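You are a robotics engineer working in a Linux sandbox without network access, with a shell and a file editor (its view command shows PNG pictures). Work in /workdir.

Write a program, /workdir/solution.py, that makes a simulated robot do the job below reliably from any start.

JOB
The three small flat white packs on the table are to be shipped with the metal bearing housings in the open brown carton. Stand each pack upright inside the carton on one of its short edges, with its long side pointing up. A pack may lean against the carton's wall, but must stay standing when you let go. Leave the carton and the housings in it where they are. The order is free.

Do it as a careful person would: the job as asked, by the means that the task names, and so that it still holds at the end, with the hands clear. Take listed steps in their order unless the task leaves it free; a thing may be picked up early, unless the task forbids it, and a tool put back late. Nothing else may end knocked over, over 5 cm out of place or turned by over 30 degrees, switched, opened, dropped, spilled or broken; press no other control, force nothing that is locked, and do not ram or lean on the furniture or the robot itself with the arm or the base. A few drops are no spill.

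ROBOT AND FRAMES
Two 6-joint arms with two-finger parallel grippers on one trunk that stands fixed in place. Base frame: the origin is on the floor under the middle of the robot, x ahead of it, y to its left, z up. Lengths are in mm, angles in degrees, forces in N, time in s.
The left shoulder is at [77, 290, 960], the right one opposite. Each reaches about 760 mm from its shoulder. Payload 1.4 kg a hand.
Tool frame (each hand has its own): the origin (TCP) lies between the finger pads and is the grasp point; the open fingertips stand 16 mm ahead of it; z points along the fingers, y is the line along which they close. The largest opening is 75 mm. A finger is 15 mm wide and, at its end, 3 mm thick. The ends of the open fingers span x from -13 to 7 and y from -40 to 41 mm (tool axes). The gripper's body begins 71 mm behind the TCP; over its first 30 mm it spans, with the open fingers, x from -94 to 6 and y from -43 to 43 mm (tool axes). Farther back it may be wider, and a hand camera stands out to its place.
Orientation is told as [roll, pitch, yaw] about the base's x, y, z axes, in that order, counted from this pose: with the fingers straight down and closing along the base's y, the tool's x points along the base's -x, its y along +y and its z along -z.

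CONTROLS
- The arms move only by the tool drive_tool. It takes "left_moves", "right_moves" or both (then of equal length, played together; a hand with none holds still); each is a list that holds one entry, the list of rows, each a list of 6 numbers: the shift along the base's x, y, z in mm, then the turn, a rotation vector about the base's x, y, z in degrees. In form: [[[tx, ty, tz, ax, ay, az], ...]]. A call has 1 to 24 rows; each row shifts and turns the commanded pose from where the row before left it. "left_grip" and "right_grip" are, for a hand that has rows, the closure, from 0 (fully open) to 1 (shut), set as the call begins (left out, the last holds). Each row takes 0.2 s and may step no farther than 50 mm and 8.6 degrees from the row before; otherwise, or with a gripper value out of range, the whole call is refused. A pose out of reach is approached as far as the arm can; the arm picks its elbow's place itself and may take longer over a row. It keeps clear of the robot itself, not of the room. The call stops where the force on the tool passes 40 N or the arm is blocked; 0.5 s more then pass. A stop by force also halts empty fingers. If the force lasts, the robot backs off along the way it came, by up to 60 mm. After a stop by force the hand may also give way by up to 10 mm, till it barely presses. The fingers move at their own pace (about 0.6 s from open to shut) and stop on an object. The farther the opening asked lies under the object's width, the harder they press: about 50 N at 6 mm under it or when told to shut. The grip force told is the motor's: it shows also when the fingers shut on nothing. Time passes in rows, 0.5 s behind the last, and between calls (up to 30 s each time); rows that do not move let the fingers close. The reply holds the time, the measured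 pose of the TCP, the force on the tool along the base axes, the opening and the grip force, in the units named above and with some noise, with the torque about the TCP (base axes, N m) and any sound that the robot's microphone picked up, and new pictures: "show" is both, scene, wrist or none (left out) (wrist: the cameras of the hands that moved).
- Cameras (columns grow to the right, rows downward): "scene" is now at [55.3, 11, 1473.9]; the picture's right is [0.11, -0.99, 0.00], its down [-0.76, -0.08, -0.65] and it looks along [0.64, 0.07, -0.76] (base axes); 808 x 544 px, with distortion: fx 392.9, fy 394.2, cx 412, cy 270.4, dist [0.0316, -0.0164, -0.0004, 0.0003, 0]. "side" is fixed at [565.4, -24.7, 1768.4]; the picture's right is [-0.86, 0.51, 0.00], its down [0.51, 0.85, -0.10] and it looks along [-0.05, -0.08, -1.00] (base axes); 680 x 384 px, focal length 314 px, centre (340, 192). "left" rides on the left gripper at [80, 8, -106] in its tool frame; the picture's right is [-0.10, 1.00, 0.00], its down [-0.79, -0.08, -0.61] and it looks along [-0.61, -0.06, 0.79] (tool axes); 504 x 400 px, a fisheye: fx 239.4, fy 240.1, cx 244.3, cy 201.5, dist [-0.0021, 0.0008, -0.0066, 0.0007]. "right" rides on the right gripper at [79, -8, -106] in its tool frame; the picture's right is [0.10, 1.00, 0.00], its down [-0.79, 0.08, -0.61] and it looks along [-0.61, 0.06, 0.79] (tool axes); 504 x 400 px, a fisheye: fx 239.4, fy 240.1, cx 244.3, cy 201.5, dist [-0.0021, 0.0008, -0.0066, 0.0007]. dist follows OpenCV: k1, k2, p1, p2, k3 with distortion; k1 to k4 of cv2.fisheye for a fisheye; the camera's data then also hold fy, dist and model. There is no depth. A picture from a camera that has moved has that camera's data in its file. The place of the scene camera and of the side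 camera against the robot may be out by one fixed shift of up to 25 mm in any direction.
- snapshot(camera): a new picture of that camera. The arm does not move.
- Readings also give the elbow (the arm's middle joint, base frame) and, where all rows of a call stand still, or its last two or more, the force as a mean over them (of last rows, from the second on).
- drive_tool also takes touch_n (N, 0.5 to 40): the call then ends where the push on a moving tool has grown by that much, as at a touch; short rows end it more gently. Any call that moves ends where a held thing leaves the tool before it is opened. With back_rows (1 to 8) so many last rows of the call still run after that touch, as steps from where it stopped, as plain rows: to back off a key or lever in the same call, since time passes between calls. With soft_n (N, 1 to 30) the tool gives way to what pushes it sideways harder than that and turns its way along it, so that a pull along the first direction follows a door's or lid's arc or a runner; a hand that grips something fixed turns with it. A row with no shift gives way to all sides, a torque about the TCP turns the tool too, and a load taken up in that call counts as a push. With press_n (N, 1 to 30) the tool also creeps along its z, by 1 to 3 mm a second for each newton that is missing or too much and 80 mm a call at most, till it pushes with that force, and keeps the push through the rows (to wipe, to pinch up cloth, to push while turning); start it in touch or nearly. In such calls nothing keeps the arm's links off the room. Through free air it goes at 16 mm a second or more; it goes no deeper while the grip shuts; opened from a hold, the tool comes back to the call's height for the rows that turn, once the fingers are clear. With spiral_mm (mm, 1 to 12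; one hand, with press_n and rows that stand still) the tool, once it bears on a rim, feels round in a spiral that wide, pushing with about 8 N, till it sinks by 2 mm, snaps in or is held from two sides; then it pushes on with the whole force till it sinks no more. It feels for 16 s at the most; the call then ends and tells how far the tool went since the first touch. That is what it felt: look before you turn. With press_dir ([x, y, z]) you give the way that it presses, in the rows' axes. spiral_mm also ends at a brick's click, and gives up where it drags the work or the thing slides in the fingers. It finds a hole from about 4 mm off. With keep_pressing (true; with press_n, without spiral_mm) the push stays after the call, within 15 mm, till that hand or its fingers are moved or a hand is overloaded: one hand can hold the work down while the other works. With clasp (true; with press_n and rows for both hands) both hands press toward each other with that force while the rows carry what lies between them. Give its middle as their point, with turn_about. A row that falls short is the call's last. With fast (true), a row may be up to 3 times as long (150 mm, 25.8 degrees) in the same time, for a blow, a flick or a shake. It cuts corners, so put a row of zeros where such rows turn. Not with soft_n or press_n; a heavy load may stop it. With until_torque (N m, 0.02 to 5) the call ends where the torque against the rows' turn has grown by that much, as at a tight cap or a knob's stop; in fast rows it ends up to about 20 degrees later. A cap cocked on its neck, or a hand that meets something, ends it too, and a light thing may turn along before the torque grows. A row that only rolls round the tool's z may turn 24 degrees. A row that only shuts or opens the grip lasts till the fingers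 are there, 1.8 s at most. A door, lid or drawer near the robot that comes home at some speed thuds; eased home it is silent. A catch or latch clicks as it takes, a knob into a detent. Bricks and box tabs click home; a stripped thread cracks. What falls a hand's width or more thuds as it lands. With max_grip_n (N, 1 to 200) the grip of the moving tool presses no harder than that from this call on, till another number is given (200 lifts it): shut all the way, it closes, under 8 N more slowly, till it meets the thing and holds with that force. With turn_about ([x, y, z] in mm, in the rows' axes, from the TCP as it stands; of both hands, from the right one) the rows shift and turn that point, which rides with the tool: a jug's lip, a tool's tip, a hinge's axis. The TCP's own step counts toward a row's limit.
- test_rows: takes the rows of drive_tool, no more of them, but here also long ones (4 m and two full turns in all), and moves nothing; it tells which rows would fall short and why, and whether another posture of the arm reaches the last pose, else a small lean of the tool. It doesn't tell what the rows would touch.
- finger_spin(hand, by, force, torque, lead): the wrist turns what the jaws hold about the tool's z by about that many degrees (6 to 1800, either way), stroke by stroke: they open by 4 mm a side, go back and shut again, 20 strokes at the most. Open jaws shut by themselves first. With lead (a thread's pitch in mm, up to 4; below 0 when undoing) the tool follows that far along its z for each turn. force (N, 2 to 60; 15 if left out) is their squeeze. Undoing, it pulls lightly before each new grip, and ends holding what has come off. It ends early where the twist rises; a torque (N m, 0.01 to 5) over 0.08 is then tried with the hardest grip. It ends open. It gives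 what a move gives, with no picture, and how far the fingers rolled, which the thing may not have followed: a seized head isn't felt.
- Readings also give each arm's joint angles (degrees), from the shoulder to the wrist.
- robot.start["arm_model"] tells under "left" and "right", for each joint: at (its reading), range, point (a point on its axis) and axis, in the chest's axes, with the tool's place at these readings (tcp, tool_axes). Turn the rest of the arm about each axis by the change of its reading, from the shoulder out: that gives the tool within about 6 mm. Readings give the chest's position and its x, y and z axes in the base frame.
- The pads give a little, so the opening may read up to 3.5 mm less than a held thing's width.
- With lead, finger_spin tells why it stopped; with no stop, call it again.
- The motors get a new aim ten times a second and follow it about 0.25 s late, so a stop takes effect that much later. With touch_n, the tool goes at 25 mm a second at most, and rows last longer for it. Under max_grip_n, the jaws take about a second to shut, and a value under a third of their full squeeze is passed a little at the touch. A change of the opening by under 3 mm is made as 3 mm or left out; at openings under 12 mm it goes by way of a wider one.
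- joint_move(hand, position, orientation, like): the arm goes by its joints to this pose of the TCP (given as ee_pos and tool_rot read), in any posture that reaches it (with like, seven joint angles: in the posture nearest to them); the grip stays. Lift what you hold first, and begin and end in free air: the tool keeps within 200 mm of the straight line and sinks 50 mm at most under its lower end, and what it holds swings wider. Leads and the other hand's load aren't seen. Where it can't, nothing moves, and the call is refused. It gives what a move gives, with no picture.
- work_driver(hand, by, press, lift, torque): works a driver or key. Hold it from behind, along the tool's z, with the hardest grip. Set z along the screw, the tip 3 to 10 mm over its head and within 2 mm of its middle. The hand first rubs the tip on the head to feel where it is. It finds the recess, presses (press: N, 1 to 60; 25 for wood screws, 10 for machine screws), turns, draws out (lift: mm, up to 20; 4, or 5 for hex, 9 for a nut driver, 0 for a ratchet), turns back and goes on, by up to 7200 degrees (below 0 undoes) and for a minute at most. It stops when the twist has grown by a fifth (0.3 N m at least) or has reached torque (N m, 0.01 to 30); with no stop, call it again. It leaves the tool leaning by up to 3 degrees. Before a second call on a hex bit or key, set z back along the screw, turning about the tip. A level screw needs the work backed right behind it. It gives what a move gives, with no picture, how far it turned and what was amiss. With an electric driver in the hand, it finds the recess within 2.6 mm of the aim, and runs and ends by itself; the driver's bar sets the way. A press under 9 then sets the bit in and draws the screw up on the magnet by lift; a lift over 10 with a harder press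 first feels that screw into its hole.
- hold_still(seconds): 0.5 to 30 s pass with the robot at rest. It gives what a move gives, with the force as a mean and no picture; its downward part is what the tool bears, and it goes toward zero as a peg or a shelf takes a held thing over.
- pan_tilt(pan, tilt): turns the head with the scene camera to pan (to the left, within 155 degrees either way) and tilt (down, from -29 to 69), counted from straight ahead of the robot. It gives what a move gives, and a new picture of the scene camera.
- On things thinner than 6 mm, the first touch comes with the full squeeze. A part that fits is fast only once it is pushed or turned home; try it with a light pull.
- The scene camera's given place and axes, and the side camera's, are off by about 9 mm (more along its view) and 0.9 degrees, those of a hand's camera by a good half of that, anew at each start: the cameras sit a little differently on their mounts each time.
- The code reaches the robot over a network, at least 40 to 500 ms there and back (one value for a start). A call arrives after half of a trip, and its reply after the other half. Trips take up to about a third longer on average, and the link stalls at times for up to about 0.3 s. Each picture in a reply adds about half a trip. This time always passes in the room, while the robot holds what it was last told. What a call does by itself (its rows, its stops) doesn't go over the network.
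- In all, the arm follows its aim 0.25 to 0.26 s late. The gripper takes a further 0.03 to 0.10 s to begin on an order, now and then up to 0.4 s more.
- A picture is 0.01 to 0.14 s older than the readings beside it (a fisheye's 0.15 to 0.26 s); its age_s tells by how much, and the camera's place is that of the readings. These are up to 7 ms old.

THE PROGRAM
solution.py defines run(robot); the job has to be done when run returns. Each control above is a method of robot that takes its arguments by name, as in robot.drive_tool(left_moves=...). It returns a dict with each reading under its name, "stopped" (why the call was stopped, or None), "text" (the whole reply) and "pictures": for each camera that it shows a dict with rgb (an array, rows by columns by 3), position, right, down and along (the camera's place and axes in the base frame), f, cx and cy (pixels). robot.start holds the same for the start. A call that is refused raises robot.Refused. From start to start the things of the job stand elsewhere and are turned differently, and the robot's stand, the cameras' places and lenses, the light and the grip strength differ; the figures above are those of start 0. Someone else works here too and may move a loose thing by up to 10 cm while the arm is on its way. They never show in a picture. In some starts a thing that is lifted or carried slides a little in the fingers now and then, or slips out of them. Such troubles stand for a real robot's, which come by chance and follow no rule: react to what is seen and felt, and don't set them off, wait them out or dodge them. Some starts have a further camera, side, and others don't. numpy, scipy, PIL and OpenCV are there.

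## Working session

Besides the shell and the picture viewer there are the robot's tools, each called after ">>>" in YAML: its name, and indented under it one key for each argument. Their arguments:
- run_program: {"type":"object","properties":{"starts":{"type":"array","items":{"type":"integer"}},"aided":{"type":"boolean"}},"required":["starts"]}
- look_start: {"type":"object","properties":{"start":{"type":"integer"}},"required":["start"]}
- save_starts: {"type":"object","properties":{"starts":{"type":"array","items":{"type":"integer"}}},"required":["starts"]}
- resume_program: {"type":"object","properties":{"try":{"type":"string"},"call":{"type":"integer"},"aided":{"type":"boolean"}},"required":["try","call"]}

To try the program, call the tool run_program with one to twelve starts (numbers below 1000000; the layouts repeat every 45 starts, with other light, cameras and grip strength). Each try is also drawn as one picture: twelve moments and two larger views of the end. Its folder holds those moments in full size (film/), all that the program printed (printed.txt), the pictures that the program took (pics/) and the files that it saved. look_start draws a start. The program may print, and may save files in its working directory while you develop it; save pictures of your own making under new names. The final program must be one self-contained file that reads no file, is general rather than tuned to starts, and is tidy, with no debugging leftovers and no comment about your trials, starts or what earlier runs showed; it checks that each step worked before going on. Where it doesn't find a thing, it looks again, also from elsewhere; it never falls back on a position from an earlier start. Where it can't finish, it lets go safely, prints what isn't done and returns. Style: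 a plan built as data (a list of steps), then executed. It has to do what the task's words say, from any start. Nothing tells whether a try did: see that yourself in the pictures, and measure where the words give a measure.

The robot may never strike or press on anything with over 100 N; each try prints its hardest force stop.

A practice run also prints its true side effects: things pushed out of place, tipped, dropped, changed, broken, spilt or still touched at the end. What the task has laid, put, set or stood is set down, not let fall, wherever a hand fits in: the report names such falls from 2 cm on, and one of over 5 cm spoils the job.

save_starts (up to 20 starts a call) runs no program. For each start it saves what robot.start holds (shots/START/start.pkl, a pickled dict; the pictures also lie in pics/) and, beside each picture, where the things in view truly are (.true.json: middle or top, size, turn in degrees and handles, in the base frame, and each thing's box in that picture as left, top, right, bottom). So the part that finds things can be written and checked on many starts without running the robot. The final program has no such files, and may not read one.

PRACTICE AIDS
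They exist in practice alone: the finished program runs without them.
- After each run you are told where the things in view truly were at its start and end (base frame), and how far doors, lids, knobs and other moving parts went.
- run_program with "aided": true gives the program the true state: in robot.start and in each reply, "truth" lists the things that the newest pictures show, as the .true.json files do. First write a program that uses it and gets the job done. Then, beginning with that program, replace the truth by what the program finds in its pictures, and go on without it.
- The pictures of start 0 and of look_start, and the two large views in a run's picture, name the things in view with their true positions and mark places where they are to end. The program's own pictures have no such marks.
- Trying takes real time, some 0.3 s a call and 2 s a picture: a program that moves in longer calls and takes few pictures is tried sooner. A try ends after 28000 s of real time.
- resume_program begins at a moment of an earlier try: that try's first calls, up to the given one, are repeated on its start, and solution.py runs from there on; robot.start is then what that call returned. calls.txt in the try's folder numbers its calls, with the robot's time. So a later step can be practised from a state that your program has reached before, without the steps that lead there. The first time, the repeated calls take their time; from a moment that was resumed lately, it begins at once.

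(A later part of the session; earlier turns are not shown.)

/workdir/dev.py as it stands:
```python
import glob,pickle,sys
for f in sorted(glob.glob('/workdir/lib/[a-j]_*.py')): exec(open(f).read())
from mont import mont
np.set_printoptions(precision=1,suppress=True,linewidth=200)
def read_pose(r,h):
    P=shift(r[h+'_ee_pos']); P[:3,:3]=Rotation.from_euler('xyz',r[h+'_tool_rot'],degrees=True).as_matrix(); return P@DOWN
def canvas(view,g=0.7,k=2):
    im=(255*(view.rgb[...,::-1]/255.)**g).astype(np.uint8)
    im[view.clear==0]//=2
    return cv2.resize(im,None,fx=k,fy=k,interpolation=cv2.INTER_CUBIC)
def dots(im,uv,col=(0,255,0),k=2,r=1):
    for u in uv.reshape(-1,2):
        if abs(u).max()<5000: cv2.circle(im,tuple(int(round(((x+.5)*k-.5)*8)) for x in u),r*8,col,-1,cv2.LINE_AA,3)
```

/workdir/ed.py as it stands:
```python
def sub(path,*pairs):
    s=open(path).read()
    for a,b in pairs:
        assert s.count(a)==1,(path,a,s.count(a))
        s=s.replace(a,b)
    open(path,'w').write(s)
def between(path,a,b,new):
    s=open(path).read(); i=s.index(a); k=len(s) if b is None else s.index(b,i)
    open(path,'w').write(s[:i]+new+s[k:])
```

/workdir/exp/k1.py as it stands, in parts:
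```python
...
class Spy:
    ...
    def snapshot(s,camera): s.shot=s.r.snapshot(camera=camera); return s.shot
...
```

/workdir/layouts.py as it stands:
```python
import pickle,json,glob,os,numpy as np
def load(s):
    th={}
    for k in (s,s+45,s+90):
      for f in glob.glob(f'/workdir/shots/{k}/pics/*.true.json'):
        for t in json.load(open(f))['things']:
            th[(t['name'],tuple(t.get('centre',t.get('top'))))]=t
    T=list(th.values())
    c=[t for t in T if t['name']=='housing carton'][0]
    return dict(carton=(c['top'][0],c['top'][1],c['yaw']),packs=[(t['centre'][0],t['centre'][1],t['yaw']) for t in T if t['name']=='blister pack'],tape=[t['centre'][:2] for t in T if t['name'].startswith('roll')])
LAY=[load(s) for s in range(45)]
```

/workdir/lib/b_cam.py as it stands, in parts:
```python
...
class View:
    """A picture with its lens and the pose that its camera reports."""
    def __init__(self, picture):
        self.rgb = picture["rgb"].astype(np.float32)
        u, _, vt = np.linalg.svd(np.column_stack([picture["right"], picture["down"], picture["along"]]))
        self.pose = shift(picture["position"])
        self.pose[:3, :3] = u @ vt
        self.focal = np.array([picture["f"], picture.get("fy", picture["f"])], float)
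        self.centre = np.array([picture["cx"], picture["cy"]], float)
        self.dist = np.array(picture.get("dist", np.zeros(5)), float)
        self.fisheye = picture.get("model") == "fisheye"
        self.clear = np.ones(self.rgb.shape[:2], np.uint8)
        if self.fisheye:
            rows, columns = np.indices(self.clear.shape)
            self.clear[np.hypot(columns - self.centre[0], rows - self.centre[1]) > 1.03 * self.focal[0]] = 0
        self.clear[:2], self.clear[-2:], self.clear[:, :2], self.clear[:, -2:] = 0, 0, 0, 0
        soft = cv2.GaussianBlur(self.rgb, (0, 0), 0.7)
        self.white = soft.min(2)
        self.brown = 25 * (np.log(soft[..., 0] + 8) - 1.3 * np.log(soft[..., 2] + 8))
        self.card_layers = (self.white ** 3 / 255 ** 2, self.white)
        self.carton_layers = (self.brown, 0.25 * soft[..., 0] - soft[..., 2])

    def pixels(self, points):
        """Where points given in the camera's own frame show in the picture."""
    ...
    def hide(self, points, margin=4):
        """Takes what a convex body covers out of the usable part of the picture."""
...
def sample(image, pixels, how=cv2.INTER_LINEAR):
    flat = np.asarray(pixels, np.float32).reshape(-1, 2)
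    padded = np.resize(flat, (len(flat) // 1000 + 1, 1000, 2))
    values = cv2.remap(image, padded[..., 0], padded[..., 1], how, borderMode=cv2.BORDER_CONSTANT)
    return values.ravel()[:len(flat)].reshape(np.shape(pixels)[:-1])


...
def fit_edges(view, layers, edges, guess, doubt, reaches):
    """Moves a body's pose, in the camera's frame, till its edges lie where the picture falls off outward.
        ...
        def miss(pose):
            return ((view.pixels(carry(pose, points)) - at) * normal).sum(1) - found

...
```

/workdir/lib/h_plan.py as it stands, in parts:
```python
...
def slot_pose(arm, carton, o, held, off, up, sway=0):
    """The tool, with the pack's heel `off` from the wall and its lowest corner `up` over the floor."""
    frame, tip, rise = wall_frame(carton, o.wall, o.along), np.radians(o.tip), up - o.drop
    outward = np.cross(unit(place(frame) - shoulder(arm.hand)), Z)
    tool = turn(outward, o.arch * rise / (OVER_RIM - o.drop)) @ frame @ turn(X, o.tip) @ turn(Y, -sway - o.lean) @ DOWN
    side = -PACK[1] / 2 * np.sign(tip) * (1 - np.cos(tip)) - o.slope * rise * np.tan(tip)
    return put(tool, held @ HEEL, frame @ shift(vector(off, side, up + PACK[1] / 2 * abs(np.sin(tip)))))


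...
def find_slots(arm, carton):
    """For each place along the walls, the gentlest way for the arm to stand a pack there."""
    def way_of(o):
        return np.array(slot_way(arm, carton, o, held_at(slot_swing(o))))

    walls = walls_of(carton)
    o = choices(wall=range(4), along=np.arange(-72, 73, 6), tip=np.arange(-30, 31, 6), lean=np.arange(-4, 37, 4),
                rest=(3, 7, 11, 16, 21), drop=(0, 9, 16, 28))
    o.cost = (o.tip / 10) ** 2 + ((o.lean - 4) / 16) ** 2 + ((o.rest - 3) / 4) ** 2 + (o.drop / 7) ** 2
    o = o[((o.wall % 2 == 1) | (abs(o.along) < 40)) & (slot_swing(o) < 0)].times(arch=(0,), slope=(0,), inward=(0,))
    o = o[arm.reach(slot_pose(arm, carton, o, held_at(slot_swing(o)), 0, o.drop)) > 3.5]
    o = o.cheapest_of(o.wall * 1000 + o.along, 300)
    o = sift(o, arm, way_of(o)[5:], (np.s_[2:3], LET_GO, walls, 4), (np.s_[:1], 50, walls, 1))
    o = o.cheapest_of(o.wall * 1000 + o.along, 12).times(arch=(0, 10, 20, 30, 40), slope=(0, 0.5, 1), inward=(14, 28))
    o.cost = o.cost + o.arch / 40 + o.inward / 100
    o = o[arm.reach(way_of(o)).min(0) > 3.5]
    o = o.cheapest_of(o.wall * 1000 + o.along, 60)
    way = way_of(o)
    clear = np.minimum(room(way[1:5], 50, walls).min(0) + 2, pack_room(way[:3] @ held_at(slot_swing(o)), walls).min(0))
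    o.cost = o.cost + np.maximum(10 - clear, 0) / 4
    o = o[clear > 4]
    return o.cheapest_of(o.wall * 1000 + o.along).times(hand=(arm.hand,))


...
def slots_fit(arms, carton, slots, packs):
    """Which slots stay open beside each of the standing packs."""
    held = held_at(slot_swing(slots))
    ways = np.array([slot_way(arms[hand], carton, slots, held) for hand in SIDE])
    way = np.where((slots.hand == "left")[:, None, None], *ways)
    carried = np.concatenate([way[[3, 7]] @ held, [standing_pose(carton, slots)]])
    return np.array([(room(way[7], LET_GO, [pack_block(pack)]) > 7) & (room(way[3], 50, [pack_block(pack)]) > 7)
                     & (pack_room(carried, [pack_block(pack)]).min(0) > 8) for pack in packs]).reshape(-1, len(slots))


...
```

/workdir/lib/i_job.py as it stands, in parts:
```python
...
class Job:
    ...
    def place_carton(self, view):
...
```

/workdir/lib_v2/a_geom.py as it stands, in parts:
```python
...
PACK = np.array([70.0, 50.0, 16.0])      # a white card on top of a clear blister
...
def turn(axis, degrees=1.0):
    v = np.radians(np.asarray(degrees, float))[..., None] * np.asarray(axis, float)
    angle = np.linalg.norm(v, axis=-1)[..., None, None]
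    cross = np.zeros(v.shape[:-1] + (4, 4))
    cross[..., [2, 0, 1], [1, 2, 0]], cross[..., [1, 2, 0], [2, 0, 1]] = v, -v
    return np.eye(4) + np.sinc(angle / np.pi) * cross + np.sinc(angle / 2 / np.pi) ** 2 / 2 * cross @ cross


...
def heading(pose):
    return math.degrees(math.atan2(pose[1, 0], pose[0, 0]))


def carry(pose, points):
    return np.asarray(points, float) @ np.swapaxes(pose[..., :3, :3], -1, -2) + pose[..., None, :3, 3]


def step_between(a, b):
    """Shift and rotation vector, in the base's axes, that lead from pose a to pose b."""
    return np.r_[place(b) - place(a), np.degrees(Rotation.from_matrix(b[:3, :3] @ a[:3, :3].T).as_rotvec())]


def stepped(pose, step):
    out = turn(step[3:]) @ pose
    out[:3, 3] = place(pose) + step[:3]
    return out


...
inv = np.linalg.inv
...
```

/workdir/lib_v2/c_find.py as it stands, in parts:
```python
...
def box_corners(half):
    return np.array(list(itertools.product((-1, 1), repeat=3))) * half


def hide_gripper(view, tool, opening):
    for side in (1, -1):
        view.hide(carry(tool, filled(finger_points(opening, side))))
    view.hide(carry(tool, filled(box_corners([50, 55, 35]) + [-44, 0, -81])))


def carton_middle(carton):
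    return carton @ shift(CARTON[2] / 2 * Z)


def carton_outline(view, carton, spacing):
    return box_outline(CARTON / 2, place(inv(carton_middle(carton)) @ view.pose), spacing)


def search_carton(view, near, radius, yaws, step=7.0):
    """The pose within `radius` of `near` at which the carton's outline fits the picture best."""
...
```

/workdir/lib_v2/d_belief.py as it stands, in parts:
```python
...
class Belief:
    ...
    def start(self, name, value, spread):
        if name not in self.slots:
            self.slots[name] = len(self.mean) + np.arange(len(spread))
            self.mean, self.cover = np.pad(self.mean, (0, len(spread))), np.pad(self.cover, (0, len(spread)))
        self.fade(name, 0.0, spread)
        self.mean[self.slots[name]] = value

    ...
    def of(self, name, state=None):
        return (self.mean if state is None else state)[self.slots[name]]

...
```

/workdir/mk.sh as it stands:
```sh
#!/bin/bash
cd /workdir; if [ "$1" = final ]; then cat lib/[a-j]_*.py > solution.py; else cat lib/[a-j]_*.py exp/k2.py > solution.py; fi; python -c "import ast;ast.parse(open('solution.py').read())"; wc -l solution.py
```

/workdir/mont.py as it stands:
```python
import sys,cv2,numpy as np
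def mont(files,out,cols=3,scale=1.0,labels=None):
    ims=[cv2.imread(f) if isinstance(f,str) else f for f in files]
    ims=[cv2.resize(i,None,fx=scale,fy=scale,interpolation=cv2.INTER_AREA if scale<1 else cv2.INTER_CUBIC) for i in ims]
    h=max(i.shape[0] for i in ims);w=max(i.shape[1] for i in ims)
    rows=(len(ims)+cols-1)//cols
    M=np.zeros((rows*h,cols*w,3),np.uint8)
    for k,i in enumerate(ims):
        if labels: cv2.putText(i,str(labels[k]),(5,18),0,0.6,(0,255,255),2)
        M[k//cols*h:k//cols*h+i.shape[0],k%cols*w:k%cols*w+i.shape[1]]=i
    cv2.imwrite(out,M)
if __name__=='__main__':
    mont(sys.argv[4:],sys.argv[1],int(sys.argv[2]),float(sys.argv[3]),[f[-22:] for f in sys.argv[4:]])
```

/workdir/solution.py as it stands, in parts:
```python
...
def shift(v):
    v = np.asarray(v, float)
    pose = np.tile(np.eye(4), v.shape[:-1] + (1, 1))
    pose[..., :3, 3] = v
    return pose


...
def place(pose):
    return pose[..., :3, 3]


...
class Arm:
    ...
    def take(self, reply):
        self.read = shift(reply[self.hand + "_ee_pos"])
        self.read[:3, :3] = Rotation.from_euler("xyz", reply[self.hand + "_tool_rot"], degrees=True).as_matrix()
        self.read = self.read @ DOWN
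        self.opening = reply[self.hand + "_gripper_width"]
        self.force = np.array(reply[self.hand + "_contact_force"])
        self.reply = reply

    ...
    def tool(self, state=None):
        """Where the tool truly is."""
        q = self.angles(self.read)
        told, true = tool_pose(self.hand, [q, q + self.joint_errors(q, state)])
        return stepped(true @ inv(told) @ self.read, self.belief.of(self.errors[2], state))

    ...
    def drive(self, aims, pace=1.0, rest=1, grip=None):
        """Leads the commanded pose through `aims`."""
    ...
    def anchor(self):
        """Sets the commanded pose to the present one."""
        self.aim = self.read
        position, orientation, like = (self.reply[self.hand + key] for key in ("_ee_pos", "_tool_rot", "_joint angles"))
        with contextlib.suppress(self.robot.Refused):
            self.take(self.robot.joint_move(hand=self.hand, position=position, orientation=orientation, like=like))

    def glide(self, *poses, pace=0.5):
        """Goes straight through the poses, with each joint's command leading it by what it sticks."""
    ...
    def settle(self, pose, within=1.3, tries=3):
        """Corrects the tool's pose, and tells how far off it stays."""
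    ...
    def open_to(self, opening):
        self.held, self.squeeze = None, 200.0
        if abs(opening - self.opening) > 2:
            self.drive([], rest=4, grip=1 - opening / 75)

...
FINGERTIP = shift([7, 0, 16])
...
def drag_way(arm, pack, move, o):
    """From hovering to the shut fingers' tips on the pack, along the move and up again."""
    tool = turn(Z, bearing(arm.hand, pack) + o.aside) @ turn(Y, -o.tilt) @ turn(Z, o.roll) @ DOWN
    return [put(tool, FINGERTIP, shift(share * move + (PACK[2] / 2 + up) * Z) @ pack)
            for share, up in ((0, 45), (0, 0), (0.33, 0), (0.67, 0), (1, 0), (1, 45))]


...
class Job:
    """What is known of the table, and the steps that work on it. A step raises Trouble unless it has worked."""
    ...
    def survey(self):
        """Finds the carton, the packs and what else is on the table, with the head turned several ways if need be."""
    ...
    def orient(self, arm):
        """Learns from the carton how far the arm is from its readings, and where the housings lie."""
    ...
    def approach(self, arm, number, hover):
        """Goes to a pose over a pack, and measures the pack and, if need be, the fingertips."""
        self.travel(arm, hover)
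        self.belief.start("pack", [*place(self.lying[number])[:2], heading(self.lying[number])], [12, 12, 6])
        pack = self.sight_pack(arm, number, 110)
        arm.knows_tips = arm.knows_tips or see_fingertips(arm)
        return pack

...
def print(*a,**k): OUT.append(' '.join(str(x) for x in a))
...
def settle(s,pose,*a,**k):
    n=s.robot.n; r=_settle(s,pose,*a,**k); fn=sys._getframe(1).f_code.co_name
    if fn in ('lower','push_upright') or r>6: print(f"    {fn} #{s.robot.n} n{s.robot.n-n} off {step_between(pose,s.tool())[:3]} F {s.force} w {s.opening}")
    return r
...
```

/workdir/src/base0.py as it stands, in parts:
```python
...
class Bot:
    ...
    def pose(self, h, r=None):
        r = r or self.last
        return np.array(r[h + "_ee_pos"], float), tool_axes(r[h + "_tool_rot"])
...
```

```bash
cd /workdir && python - <<'EOF'
from ed import *
sub('lib/h_plan.py',('turn(Y, -sway - o.lean)','turn(Y, sway - o.lean)'),('((o.lean - 4) / 16) ** 2','((o.lean - 6) / 12) ** 2'),
('for pack in packs]).reshape(-1, len(slots))','for pack in packs], bool).reshape(len(packs), len(slots))'))
EOF
./mk.sh; (python t15.py 0 6 7 10 13 16 24 > v/p0.txt 2>&1 &  python t15.py 17 20 27 30 31 35 40 > v/p1.txt 2>&1; wait); sort -n v/p0.txt v/p1.txt; sed -n '13,17p;94,101p' runs/020_start16/log.txt | cut -c1-260; python sl.py runs/020_start16 3 0.5 20 79 82 44 45 58
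```

```text
1816 solution.py
                               ~~~~~~~~~~~~^^^
    j=job(k); t=time.time(); P=plan_packing(j); s=f'{k} {time.time()-t:.0f}s '; t=time.time()
  File "/workdir/t15.py", line 16, in <module>
  File "<string>", line 72, in plan_packing
0 2s  Gr44 ..P3 ..L21r16t-30 | Dl170 .Gr44 ..P3 ..L21r16t-30 | Dl170 Gl44 H[ 490. -150.] Gr44 ..P3 ..L21r16t-30 | 2s
Traceback (most recent call last):
dev.Trouble: there is no place left in the carton that a hand can reach
17 4s  Gr44 ..P1 ..L0 | Gl44 .P2 .L0 | .Gr28 ..P6 .L0 | 1s
20 2s  Gr44 ..P2 .L7t-18 | Gl36 .P6 ..L8r7t-24 | Dl170 .Gr44 ..P2 ..L6t18 | 1s
27 2s  Gr44 .P5 ..L1 | Gl44 P3 ..L7r7t-18 | Gl44 ..P3 .L7r11 | 1s
30 2s  Gr44 ..P3 ..L13r7t-30 | Gl44 ..P4 ..L18r7d16t30 | Dl230 Gl36 .P7 ..L18r7d16t30 | 1s
31 2s  Gr48 ..P2 .L9d9t24 | Dl125 .Gr48 ..P2 .L9d9t24 | Dl215 Gl44 H[ 460. -120.] Gr44 ..P3 .L9t-30 | 1s
35 2s  Gr44 ..P1 .L6r7 | Gl36 .P6 ..L11r7t30 | Dr230 .Gr44 .P1 .L3r7 | 1s
40 2s  Gr44 ..P3 ..L10r7t30 | .Gr44 ..P3 ..L5r7t18 | Dl170 .Gr44 ..P3 .L10r11 | 1s
  [8] carton 0.73  [631.2 -99.7  13.2]
  housings [(-63, -33), (-63, 29), (1, 27), (8, -29), (68, -27), (74, 26)]
#24 t33.7 grip the pack with the right hand right 0
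  [9] pack 1.00 [ 684.1 -267.3  161.6] est(c) [  14.8 -174.6    8. ] true-est [ 8.4 -5.2  0. ] tilt 0
  tips True [-7.4  0.2 13.8  0.  -0.  -0. ]
  standing 0.90 [8.7 1.3]  est(c) [30. 57. 38.] true-est [11.9  3.7  0. ] tilt 90
#215 t325.6 draw the pack nearer left 1
   plan_drag cost=14.6 move=[-186.2 -107.5    0. ] arm=left press=namespace(cost=np.float64(7.314201781973597), aside=np.int64(-15), tilt=np.int64(46), roll=np.int64(-90))
  [44] pack 1.00 [754.  133.9  88.7] est(c) [169.  208.7   8. ] true-est [ 1.6 -3.9  0. ] tilt 0
  tips False [ 1.1  1.3 -1.  -0.2 -0.1  0. ]
  [45] pack 0.00 [570.2  35.5  88.7] est(c) [-31.  150.5   8. ] true-est [ 73.  -89.8  30. ] tilt 90
trouble: the left hand does not see the pack where it was
#232 t355.1 survey the table
```

View /workdir/v/a.png

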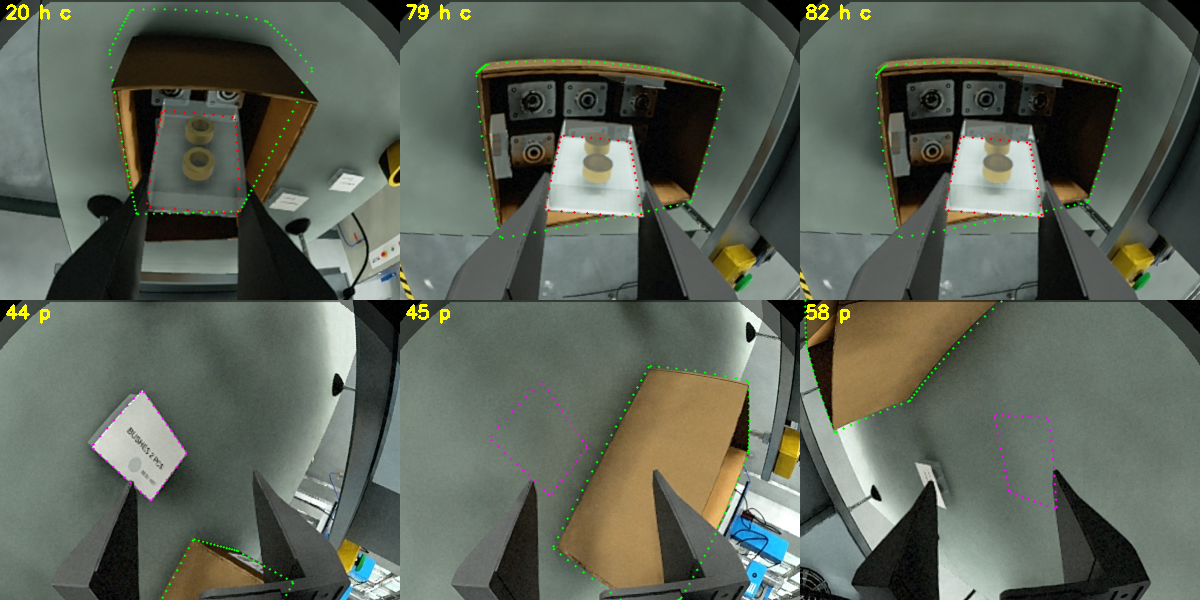

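```bash
cd /workdir && grep -h -A4 "plan_drag" runs/020_*/log.txt runs/019_*/log.txt | grep -E "plan_drag|pack [01]" | sed -E 's/np\.(float64|int64)//g; s/namespace//; s/est\(c\).*true-est/te/; s/ +/ /g; s/cost=\([0-9.]+\), //' | cut -c1-130; cat t19.py
```

```text
 plan_drag cost=8.7 move=[-20. 0. 0.] arm=right press=(aside=(0), tilt=(40), roll=(-30))
 [11] pack 1.00 [ 690.7 -265.6 161.9] te [ 4.5 -3.9 0. ] tilt 0
 [12] pack 1.00 [ 675.9 -272.5 161.6] te [ 6.2 -1.2 0. ] tilt 0
 [13] pack 1.00 [ 676.6 -273.2 161.5] te [ 5.8 -0.2 0. ] tilt 0
 plan_drag cost=14.2 move=[-207.7 -55.6 0. ] arm=left press=(aside=(0), tilt=(22), roll=(-90))
 [33] pack 1.00 [666.5 232.7 95.3] te [ 1.2 -6.3 0. ] tilt 0
 [34] pack 1.00 [469.3 170.1 94.7] te [-0.4 2.8 0. ] tilt 0
 plan_drag cost=14.6 move=[-186.2 -107.5 0. ] arm=left press=(aside=(-15), tilt=(46), roll=(-90))
 [44] pack 1.00 [754. 133.9 88.7] te [ 1.6 -3.9 0. ] tilt 0
 [45] pack 0.00 [570.2 35.5 88.7] te [ 73. -89.8 30. ] tilt 90
 plan_drag cost=14.7 move=[-222.2 -59.5 0. ] arm=left press=(aside=(0), tilt=(46), roll=(90))
 [57] pack 1.00 [739. 124.6 82.9] te [ 0.7 -7.3 0. ] tilt 0
 [58] pack 0.00 [525.2 65. 82.9] te [ 111.6 -129.4 30. ] tilt 90
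 plan_drag cost=13.2 move=[-160.2 -92.5 0. ] arm=left press=(aside=(15), tilt=(46), roll=(60))
 [64] pack 1.00 [719.9 117.6 86.5] te [ 1.1 -4.8 0. ] tilt 0
 [65] pack 0.00 [564.2 26. 86.5] te [ 81.3 -83.6 30. ] tilt 90
 plan_drag cost=14.7 move=[-230. 0. 0.] arm=left press=(aside=(0), tilt=(40), roll=(-90))
 [71] pack 1.00 [704.4 109.2 88. ] te [ 1.5 -4.2 0. ] tilt 0
 [72] pack 1.00 [490.7 102.4 87.3] te [-1.8 5.7 0. ] tilt 0
 plan_drag cost=8.2 move=[17.5 30.3 0. ] arm=left press=(aside=(0), tilt=(10), roll=(30))
 [23] pack 1.00 [370.3 129.1 21.5] te [ 5.5 -2.2 0. ] tilt 0
 [24] pack 1.00 [395. 142. 21.8] te [ 4.2 -5.7 0. ] tilt 0
 [25] pack 1.00 [394.5 139.9 21.8] te [ 5.1 -3.7 0. ] tilt 0
 plan_drag cost=8.7 move=[-35.4 35.4 0. ] arm=left press=(aside=(0), tilt=(22), roll=(90))
 [16] pack 1.00 [657.3 212.1 38. ] te [-0.8 1.5 0. ] tilt 0
 [17] pack 1.00 [633. 246.2 38.4] te [-0.2 -1.6 0. ] tilt 0
 [18] pack 1.00 [632.4 246. 38.3] te [ 0.3 -1.1 0. ] tilt 0
 plan_drag cost=10.7 move=[-55. 95.3 0. ] arm=right press=(aside=(0), tilt=(22), roll=(0))
 [33] pack 1.00 [ 602.8 -214.2 176.9] te [6.5 5. 0. ] tilt 0
 [34] pack 1.00 [ 552.7 -118.8 177.2] te [7.4 1.5 0. ] tilt 0
 plan_drag cost=9.2 move=[ 9.1 33.8 0. ] arm=left press=(aside=(0), tilt=(28), roll=(0))
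 [27] pack 1.00 [605.2 119. 38.4] te [3.8 3.1 0. ] tilt 0
 [28] pack 1.00 [620.7 151.2 38.4] te [5.6 2.6 0. ] tilt 0
 plan_drag cost=9.9 move=[-40. 69.3 0. ] arm=left press=(aside=(0), tilt=(28), roll=(0))
 [37] pack 1.00 [621.1 151.1 37.7] te [4.3 3.1 0. ] tilt 0
 [38] pack 1.00 [588.5 217.2 38. ] te [3.6 2.1 0. ] tilt 0
from dev import *
ims=[]
for arg in sys.argv[1:]:
    r,i=arg.split(':'); l=pickle.load(open(glob.glob(f'runs/{r}')[0]+'/log.pkl','rb'))[int(i)]; v=View(l['pic']); v.pose=l['cam']
    if 'tool' in l: hide_gripper(v,l['tool'],l['opening'])
    if l.get('held') is not None: v.hide(carry(l['tool']@l['held'],box_corners(PACK/2)))
    e=carton_outline(v,l['carton'],5.0); g=inv(v.pose)@carton_middle(l['carton'])
    f=fit_edges(v,v.carton_layers,e,g,np.diag(np.square([2]*3+[.5]*3)),(6,4,3))
    m=f.miss(f.pose); im=canvas(v,0.6); px=v.pixels(carry(f.pose,e[0])); vis=sample(v.clear,px,cv2.INTER_NEAREST)>0
    dots(im,px[m!=0],(0,255,0),r=2); dots(im,px[(m==0)&vis],(0,0,255),r=2); print(arg,round(f.share,2),vis.mean().round(2))
    ims.append(im[:660,100:900])
mont(ims,'v/a.png',3,0.55,sys.argv[1:])
```

```bash
cd /workdir && cat > exp/drag1.py <<'EOF'


np.set_printoptions(precision=1,suppress=True,linewidth=200)
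def run(robot):
    job=Job(robot); job.survey(); arm=job.arms['left']; job.orient(arm)
    n=max(job.lying,key=lambda n:job.lying[n][0,3])
    for mode in ('pos','force'):
        move=np.array([-150.,-85,0]); press=types.SimpleNamespace(aside=-15,tilt=46,roll=-90)
        pack=job.approach(arm,n,drag_way(arm,job.lying[n],move,press)[0]); arm.open_to(0)
        way=drag_way(arm,pack,move,press); print(mode,place(pack))
        for up in (22,3):
            arm.glide(shift(up*Z)@way[1]); arm.settle(shift(up*Z)@way[1],2)
        def rep(t):
            r=robot.snapshot(camera='scene'); p=min((x for x in r['truth'] if x['name']=='blister pack'),key=lambda x:np.linalg.norm(x['centre']-place(arm.tool())))
            print(t,place(arm.tool()@FINGERTIP),'aim-read',place(arm.aim)-place(arm.read),'F',arm.force,p['centre'])
        rep('above')
        if mode=='pos':
            arm.drive([shift(-10*Z)@arm.aim],pace=0.1); rep('down')
            for k in range(5): arm.drive([shift(move/5)@arm.aim],pace=0.14); rep(k)
        else:
            kw=dict(press_n=2,press_dir=[0,0,-1])
            arm.take(robot.drive_tool(left_moves=[[[0]*6]*10],**kw)); rep('down')
            for k in range(5): arm.take(robot.drive_tool(left_moves=[[[*(move/25),0,0,0]]*5],**kw)); rep(k)
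            print(arm.reply['text'][-200:]); arm.anchor()
        arm.glide(shift(50*Z)@arm.tool()); arm.open_to(75)
        job.survey(); n=max(job.lying,key=lambda n:job.lying[n][0,3])
EOF
cat lib/[a-j]_*.py exp/drag1.py > solution.py
```

```text
(no output)
```

>>> run_program:
  starts: [16]
  aided: true

```text
start 16: the program crashed; ended at 61 s after 43 calls; force stops 0; side effects: blister on the floor; housing carton was pushed out of place; housing carton is still touched; picture: runs/021_start16/film.png
truly, at the start (base frame, mm): blister pack middle [701.0, -260.0, 758.0], turned 162.0 degrees; housing carton top [638.0, -90.0, 753.0], turned -167.0 degrees; blister pack middle [754.0, 150.0, 758.0], turned -90.0 degrees; blister pack middle [664.0, 243.0, 758.0], turned -83.0 degrees; roll of hazard tape middle [559.0, 325.0, 774.0], turned -90.0 degrees; bearing in the bearing housing middle [570.0, -78.0, 776.0], slid to 0.0 (shut 0.0, open 7.0); bearing housing middle [570.0, -78.0, 763.0], turned -165.0 degrees; bearing in the bearing housing middle [629.0, -64.0, 776.0], slid to 0.0 (shut 0.0, open 7.0); bearing housing middle [629.0, -64.0, 763.0], turned -166.0 degrees; bearing in the bearing housing middle [583.0, -135.0, 776.0], slid to 0.0 (shut 0.0, open 7.0)
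truly, at the end (base frame, mm): blister pack middle [757.0, -359.0, 8.0], turned -105.0 degrees; housing carton top [709.0, -197.0, 753.0], turned -167.0 degrees; blister pack middle [633.0, 72.0, 758.0], turned -105.0 degrees; blister pack middle [664.0, 243.0, 758.0], turned -83.0 degrees; bearing in the bearing housing middle [642.0, -184.0, 776.0], slid to 0.0 (shut 0.0, open 7.0); bearing housing middle [642.0, -184.0, 763.0], turned -166.0 degrees; bearing in the bearing housing middle [701.0, -172.0, 776.0], slid to 0.0 (shut 0.0, open 7.0); bearing in the bearing housing middle [654.0, -241.0, 776.0], slid to 0.0 (shut 0.0, open 7.0); bearing housing middle [701.0, -172.0, 763.0], turned -167.0 degrees; open carton middle [709.0, -197.0, 806.0], turned -167.0 degrees; bearing housing middle [654.0, -241.0, 763.0], turned -168.0 degrees; bearing in the bearing housing middle [720.0, -223.0, 776.0], slid to 0.0 (shut 0.0, open 7.0); bearing housing middle [720.0, -223.0, 763.0], turned -166.0 degrees; bearing in the bearing housing middle [771.0, -158.0, 776.0], slid to 0.0 (shut 0.0, open 7.0); bearing housing middle [771.0, -158.0, 763.0], turned -169.0 degrees; bearing in the bearing housing middle [778.0, -210.0, 776.0], slid to 0.0 (shut 0.0, open 7.0)
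truly, parts that move: bearing in the bearing housing slides from 0 (shut) to 7 (open) mm: 0 at the start, 0 to 0 on the way, 0 at the end
pos [755.5 137.8 758. ]
above [755.1 138.5 769.3] aim-read [ -3.1  -1.7 -11.1] F [-3.9  0.3  2.3] [754.0, 150.0, 758.0]
down [758.8 136.  767.2] aim-read [ -6.7   0.6 -18.8] F [-8.4  1.5  3.4] [755.0, 150.0, 758.0]
0 [736.9 123.1 768.1] aim-read [-14.5  -2.8 -18.7] F [ 6.8 -0.6 -0.1] [748.0, 146.0, 758.0]
1 [706.9 106.2 767.9] aim-read [-14.6  -2.  -18.1] F [ 6.5 -2.   0.7] [722.0, 126.0, 758.0]
2 [677.5  90.7 767.9] aim-read [-15.2  -2.7 -17.7] F [ 6.  -1.7  0.3] [694.0, 109.0, 758.0]
3 [647.1  72.2 768.1] aim-read [-15.   -0.5 -17.6] F [ 6.2 -0.9 -0.3] [665.0, 89.0, 758.0]
4 [616.9  56.5 768.2] aim-read [-14.9  -1.1 -17.4] F [ 4.5 -0.2 -0.1] [635.0, 73.0, 758.0]
Traceback (most recent call last):
  File "solution.py", line 1731, in run
    pack=job.approach(arm,n,drag_way(arm,job.lying[n],move,press)[0]); arm.open_to(0)
  File "solution.py", line 1407, in approach
    self.travel(arm, hover)
    ~~~~~~~~~~~^^^^^^^^^^^^
  File "solution.py", line 1283, in travel
    arm.fail("did not get where it should", goal)
    ~~~~~~~~^^^^^^^^^^^^^^^^^^^^^^^^^^^^^^^^^^^^^
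  File "solution.py", line 576, in fail
    raise Trouble(f"the {self.hand} hand {how}")
<run_path>.Trouble: the left hand did not get where it should
```

```bash
cd /workdir && python t19.py 020*t16:20 020*t16:79 020*t16:90
```

```text
020*t16:20 0.15 0.71
020*t16:79 0.7 0.81
020*t16:90 0.59 0.81
```

View /workdir/v/a.png

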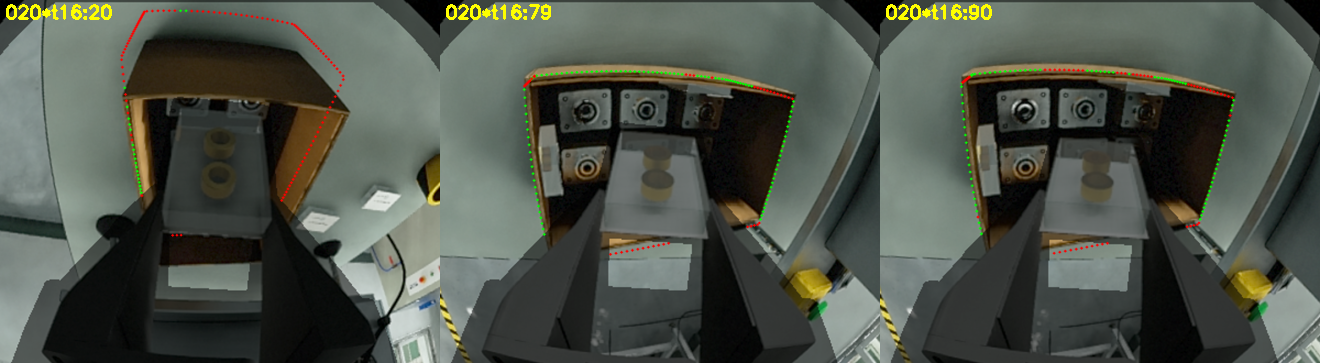

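```bash
cd /workdir && ./mk.sh && cat > t30.py <<'EOF'
from dev import *
R=[];N=[]
rng=np.random.default_rng(0)
for r in sorted(glob.glob(sys.argv[1])):
    for i,l in enumerate(pickle.load(open(r+'/log.pkl','rb'))):
        if 'c' not in l['tag'].split() or 'tool' not in l or l['step']=='check': continue
        row=[]; d=rng.normal(size=6)*[4,4,0,0,0,.7]
        for k in (0,3,5,7):
            v=View(l['pic']); v.pose=l['cam']; hide_gripper(v,l['tool'],l['opening'])
            if l.get('held') is not None: v.hide(carry(l['tool']@l['held'],box_corners(PACK/2)))
            if k: v.brown=cv2.morphologyEx(v.brown,cv2.MORPH_CLOSE,np.ones((k,k),np.uint8))
            lay=(v.brown,v.carton_layers[1]); c=stepped(l['carton'],d)
            e=carton_outline(v,c,5.0); D=np.diag(np.square([3]*3+[.6]*3))
            row.append(fit_edges(v,lay,e,inv(v.pose)@carton_middle(c),D,(9,6,4,3)).share)
            c=search_carton(v,place(c),20,heading(c)+np.linspace(-5,5,9))[1]; e=carton_outline(v,c,5.0)
            row.append(max(fit_edges(v,lay,e,inv(v.pose)@carton_middle(c),D,re).share for re in ((14,10,6,4,3),(7,7,5,4,3))))
        R.append(row); N.append(f'{r[5:]}:{i}')
R=np.array(R); np.set_printoptions(precision=2)
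print(len(R),R.mean(0),(R<0.7).sum(0),(R<0.6).sum(0))
for n,x in zip(N,R):
    if x[[4,5]].max()<0.68: print(n,x)
EOF
python t30.py 'runs/020*'
```

```text
1816 solution.py
119 [0.85 0.84 0.85 0.84 0.85 0.85 0.85 0.85] [10 13 12 11 13 11 12 12] [5 8 6 7 5 8 6 7]
020_start16:5 [0.2  0.62 0.2  0.6  0.19 0.59 0.2  0.6 ]
020_start16:20 [0.26 0.34 0.2  0.35 0.25 0.34 0.24 0.35]
020_start16:40 [0.65 0.64 0.65 0.66 0.65 0.67 0.65 0.66]
020_start16:82 [0.6  0.57 0.62 0.62 0.62 0.62 0.62 0.62]
020_start16:86 [0.62 0.46 0.6  0.45 0.61 0.46 0.6  0.44]
020_start16:90 [0.61 0.6  0.62 0.6  0.61 0.6  0.62 0.61]
020_start7:51 [0.56 0.49 0.57 0.48 0.57 0.57 0.57 0.56]
020_start7:56 [0.73 0.49 0.59 0.47 0.66 0.49 0.71 0.47]
```

```bash
cd /workdir && cat > t19.py <<'EOF'
from dev import *
ims=[]
for arg in sys.argv[1:]:
    r,i=arg.split(':'); l=pickle.load(open(glob.glob(f'runs/{r}')[0]+'/log.pkl','rb'))[int(i)]; v=View(l['pic']); v.pose=l['cam']
    if 'tool' in l: hide_gripper(v,l['tool'],l['opening'])
    if l.get('held') is not None: v.hide(carry(l['tool']@l['held'],box_corners(PACK/2)))
    c=search_carton(v,place(l['carton']),20,heading(l['carton'])+np.linspace(-5,5,9))[1]
    e=carton_outline(v,c,5.0); g=inv(v.pose)@carton_middle(c)
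    f=max((fit_edges(v,v.carton_layers,e,g,np.diag(np.square([5]*3+[1.5]*3)),re) for re in ((14,10,6,4,3),(7,7,5,4,3))),key=lambda f:f.share)
    m=f.miss(f.pose); im=canvas(v,0.6); px=v.pixels(carry(f.pose,e[0])); vis=sample(v.clear,px,cv2.INTER_NEAREST)>0
    dots(im,px[m!=0],(0,255,0),r=1); dots(im,px[(m==0)&vis],(0,0,255),r=1); print(arg,round(f.share,2),vis.mean().round(2),step_between(carton_middle(l['carton']),v.pose@f.pose))
    ims.append(im[40:560,100:900])
mont(ims,'v/a.png',2,0.85,sys.argv[1:])
EOF
python t19.py 020*t16:90 020*t16:86 020*t7:51 020*t16:5
```

```text
020*t16:90 0.77 0.81 [ 0.5  0.6 -4.4 -2.7 -1.9  0.3]
020*t16:86 0.72 0.8 [ 1.7 -3.4 -4.8 -3.1 -2.4  0.7]
020*t7:51 0.69 0.85 [ 0.  -0.8 -9.6 -5.7  1.4 -0.4]
020*t16:5 0.88 0.77 [-7.2  9.8 18.5  2.5 -3.5  0.8]
```

View /workdir/v/a.png

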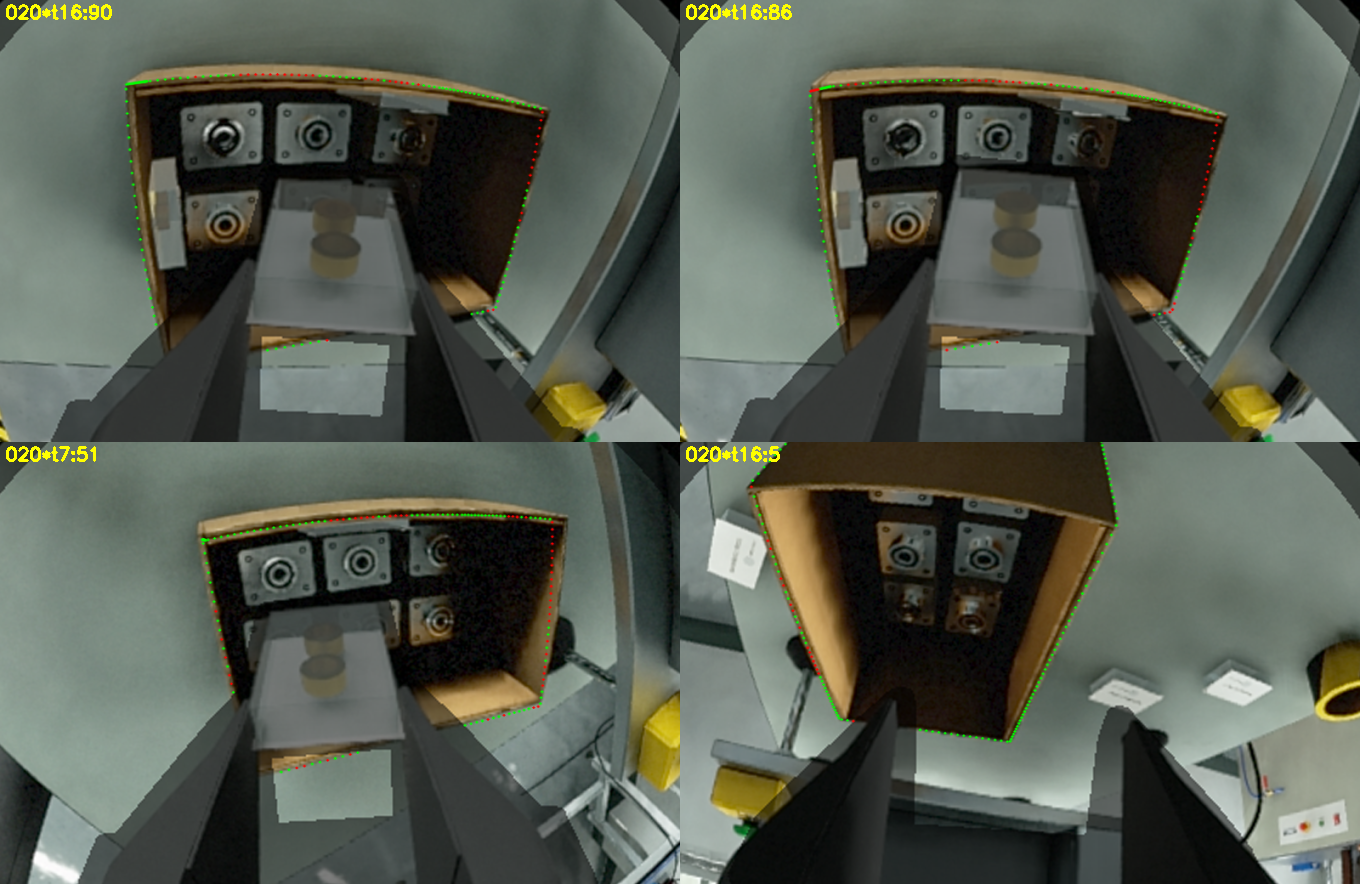

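```bash
cd /workdir && python - <<'EOF'
s=open('t30.py').read()
s=s.replace("for k in (0,3,5,7):","for k in (0,1,2,3):").replace("if k: v.brown=cv2.morphologyEx(v.brown,cv2.MORPH_CLOSE,np.ones((k,k),np.uint8))","if k: v.brown=np.minimum(v.brown,[0,-19,np.percentile(v.brown[v.clear>0],25)+18,np.percentile(v.brown[v.clear>0],25)+13][k])")
open('t30.py','w').write(s)
EOF
(python t30.py 'runs/020*' > v/p0.txt & python t30.py 'runs/019*' > v/p1.txt; wait); cat v/p0.txt v/p1.txt
```

```text
119 [0.85 0.84 0.89 0.88 0.89 0.88 0.87 0.86] [10 13  4  5  4  5  3  8] [5 8 3 4 3 4 3 6]
020_start16:5 [0.2  0.62 0.26 0.58 0.26 0.56 0.27 0.59]
020_start16:20 [0.26 0.34 0.21 0.49 0.21 0.49 0.2  0.38]
109 [0.83 0.84 0.83 0.83 0.83 0.82 0.82 0.82] [10 12 10 14 10 12 13 17] [7 6 8 9 8 7 9 8]
019_start17:28 [0.5  0.68 0.5  0.6  0.5  0.6  0.5  0.6 ]
019_start2:11 [0.   0.09 0.   0.09 0.   0.09 0.   0.09]
019_start2:42 [0.16 0.28 0.18 0.28 0.18 0.28 0.2  0.3 ]
019_start24:11 [0.05 0.11 0.05 0.   0.05 0.   0.05 0.07]
019_start9:5 [0.64 0.61 0.64 0.61 0.64 0.61 0.55 0.49]
019_start9:15 [0.25 0.25 0.25 0.25 0.25 0.25 0.25 0.25]
019_start9:18 [0.43 0.48 0.43 0.48 0.43 0.48 0.43 0.46]
019_start9:29 [0.   0.14 0.   0.14 0.   0.14 0.   0.02]
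```

```bash
cd /workdir && python - <<'EOF'
from ed import *
sub('lib/b_cam.py',('''        self.brown = 25 * (np.log(soft[..., 0] + 8) - 1.3 * np.log(soft[..., 2] + 8))
''','''        brown = 25 * (np.log(soft[..., 0] + 8) - 1.3 * np.log(soft[..., 2] + 8))
        self.brown = np.minimum(brown, np.percentile(brown[self.clear > 0], 25) + 18, dtype=np.float32)
'''))
EOF
cat > t31.py <<'EOF'
from dev import *
from layouts import LAY
E=[]
for k in range(45):
    st=pickle.load(open(f'shots/{k}/start.pkl','rb')); j=Job(types.SimpleNamespace(start=st)); v=View(st['pictures']['scene'])
    ok=j.place_carton(v); t=LAY[k]['carton']
    if not ok: print(k,'none'); continue
    c=j.belief.of('carton'); e=[*(c[:2]-t[:2]),(c[2]-t[2]+90)%180-90]; E.append(e)
    if abs(e[2])>3 or np.hypot(*e[:2])>40: print(k,np.array(e))
print(np.std(E,0))
EOF
python t31.py; grep -h "tips" runs/019*/log.txt runs/020*/log.txt | tr -s ' ' | tr '\n' ';'; grep -n "snapshot" runs/020_start16/calls.txt | head -14 | tr '\n' ';'; ls runs/020_start16/pics | head -16 | tr '\n' ' '
```

```text
8 [ 48.3  13.5 -90. ]
16 none
19 none
[11.2  9.2 13.6]
 tips True [-3.3 -0.4 7.8 -0.4 0. -0. ]; tips True [ 3.3 -4. 3.3 -0.1 0.1 0.3]; tips False [ 4.1 6.1 -0.9 -0.2 0. -0.2]; tips False [ 8.6 3.6 -5.4 -0. -0.1 -0.1]; tips True [ 6.2 -0.6 1.9 -0.2 0.1 0. ]; tips True [ 5. -3.7 -5. -0.2 -0.3 -0.1]; tips False [-4.1 1.5 1. -0. -0.4 -0.1]; tips True [-2.6 -5.6 0.3 -0. 0.2 0.1]; tips False [ 2.8 2.5 0.5 -0. -0.1 0. ]; tips True [-7.4 0.2 13.8 0. -0. -0. ]; tips False [ 1.1 1.4 -1.2 -0.2 -0.2 0. ]; tips False [ 1.1 1.3 -1. -0.2 -0.1 0. ]; tips True [ 2.3 0.8 -1.3 -0.2 -0.2 -0.1]; tips True [-3.3 -0.3 7.6 -0.3 0. -0.1]; tips True [ 3.4 -3.9 3.4 -0.1 0. 0.3]; tips True [ 4.9 -3.2 -3.7 -0.1 -0.4 0. ]; tips False [-1.5 2.8 -5. 0.3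 -0.4 -0.1]; tips True [-5. 0.8 4.3 -0.1 -0.5 0. ]; tips False [ 9.6 2.7 1.9 -0.3 0.3 -0.1];3:3 4.0 s snapshot;4:4 4.5 s snapshot;6:6 8.7 s snapshot;8:8 13.2 s snapshot;10:10 14.8 s snapshot;12:12 19.7 s snapshot;15:15 23.8 s snapshot;17:17 25.7 s snapshot;19:19 27.4 s snapshot;21:21 30.9 s snapshot;24:24 33.7 s snapshot;26:26 41.4 s snapshot;28:28 43.4 s snapshot;30:30 45.7 s snapshot;000_left.json 000_left.png 000_right.json 000_right.png 000_scene.json 000_scene.png 000_side.json 000_side.png 003_scene.json 003_scene.png 004_left.json 004_left.png 006_left.json 006_left.png 009_left.json 009_left.png 
```

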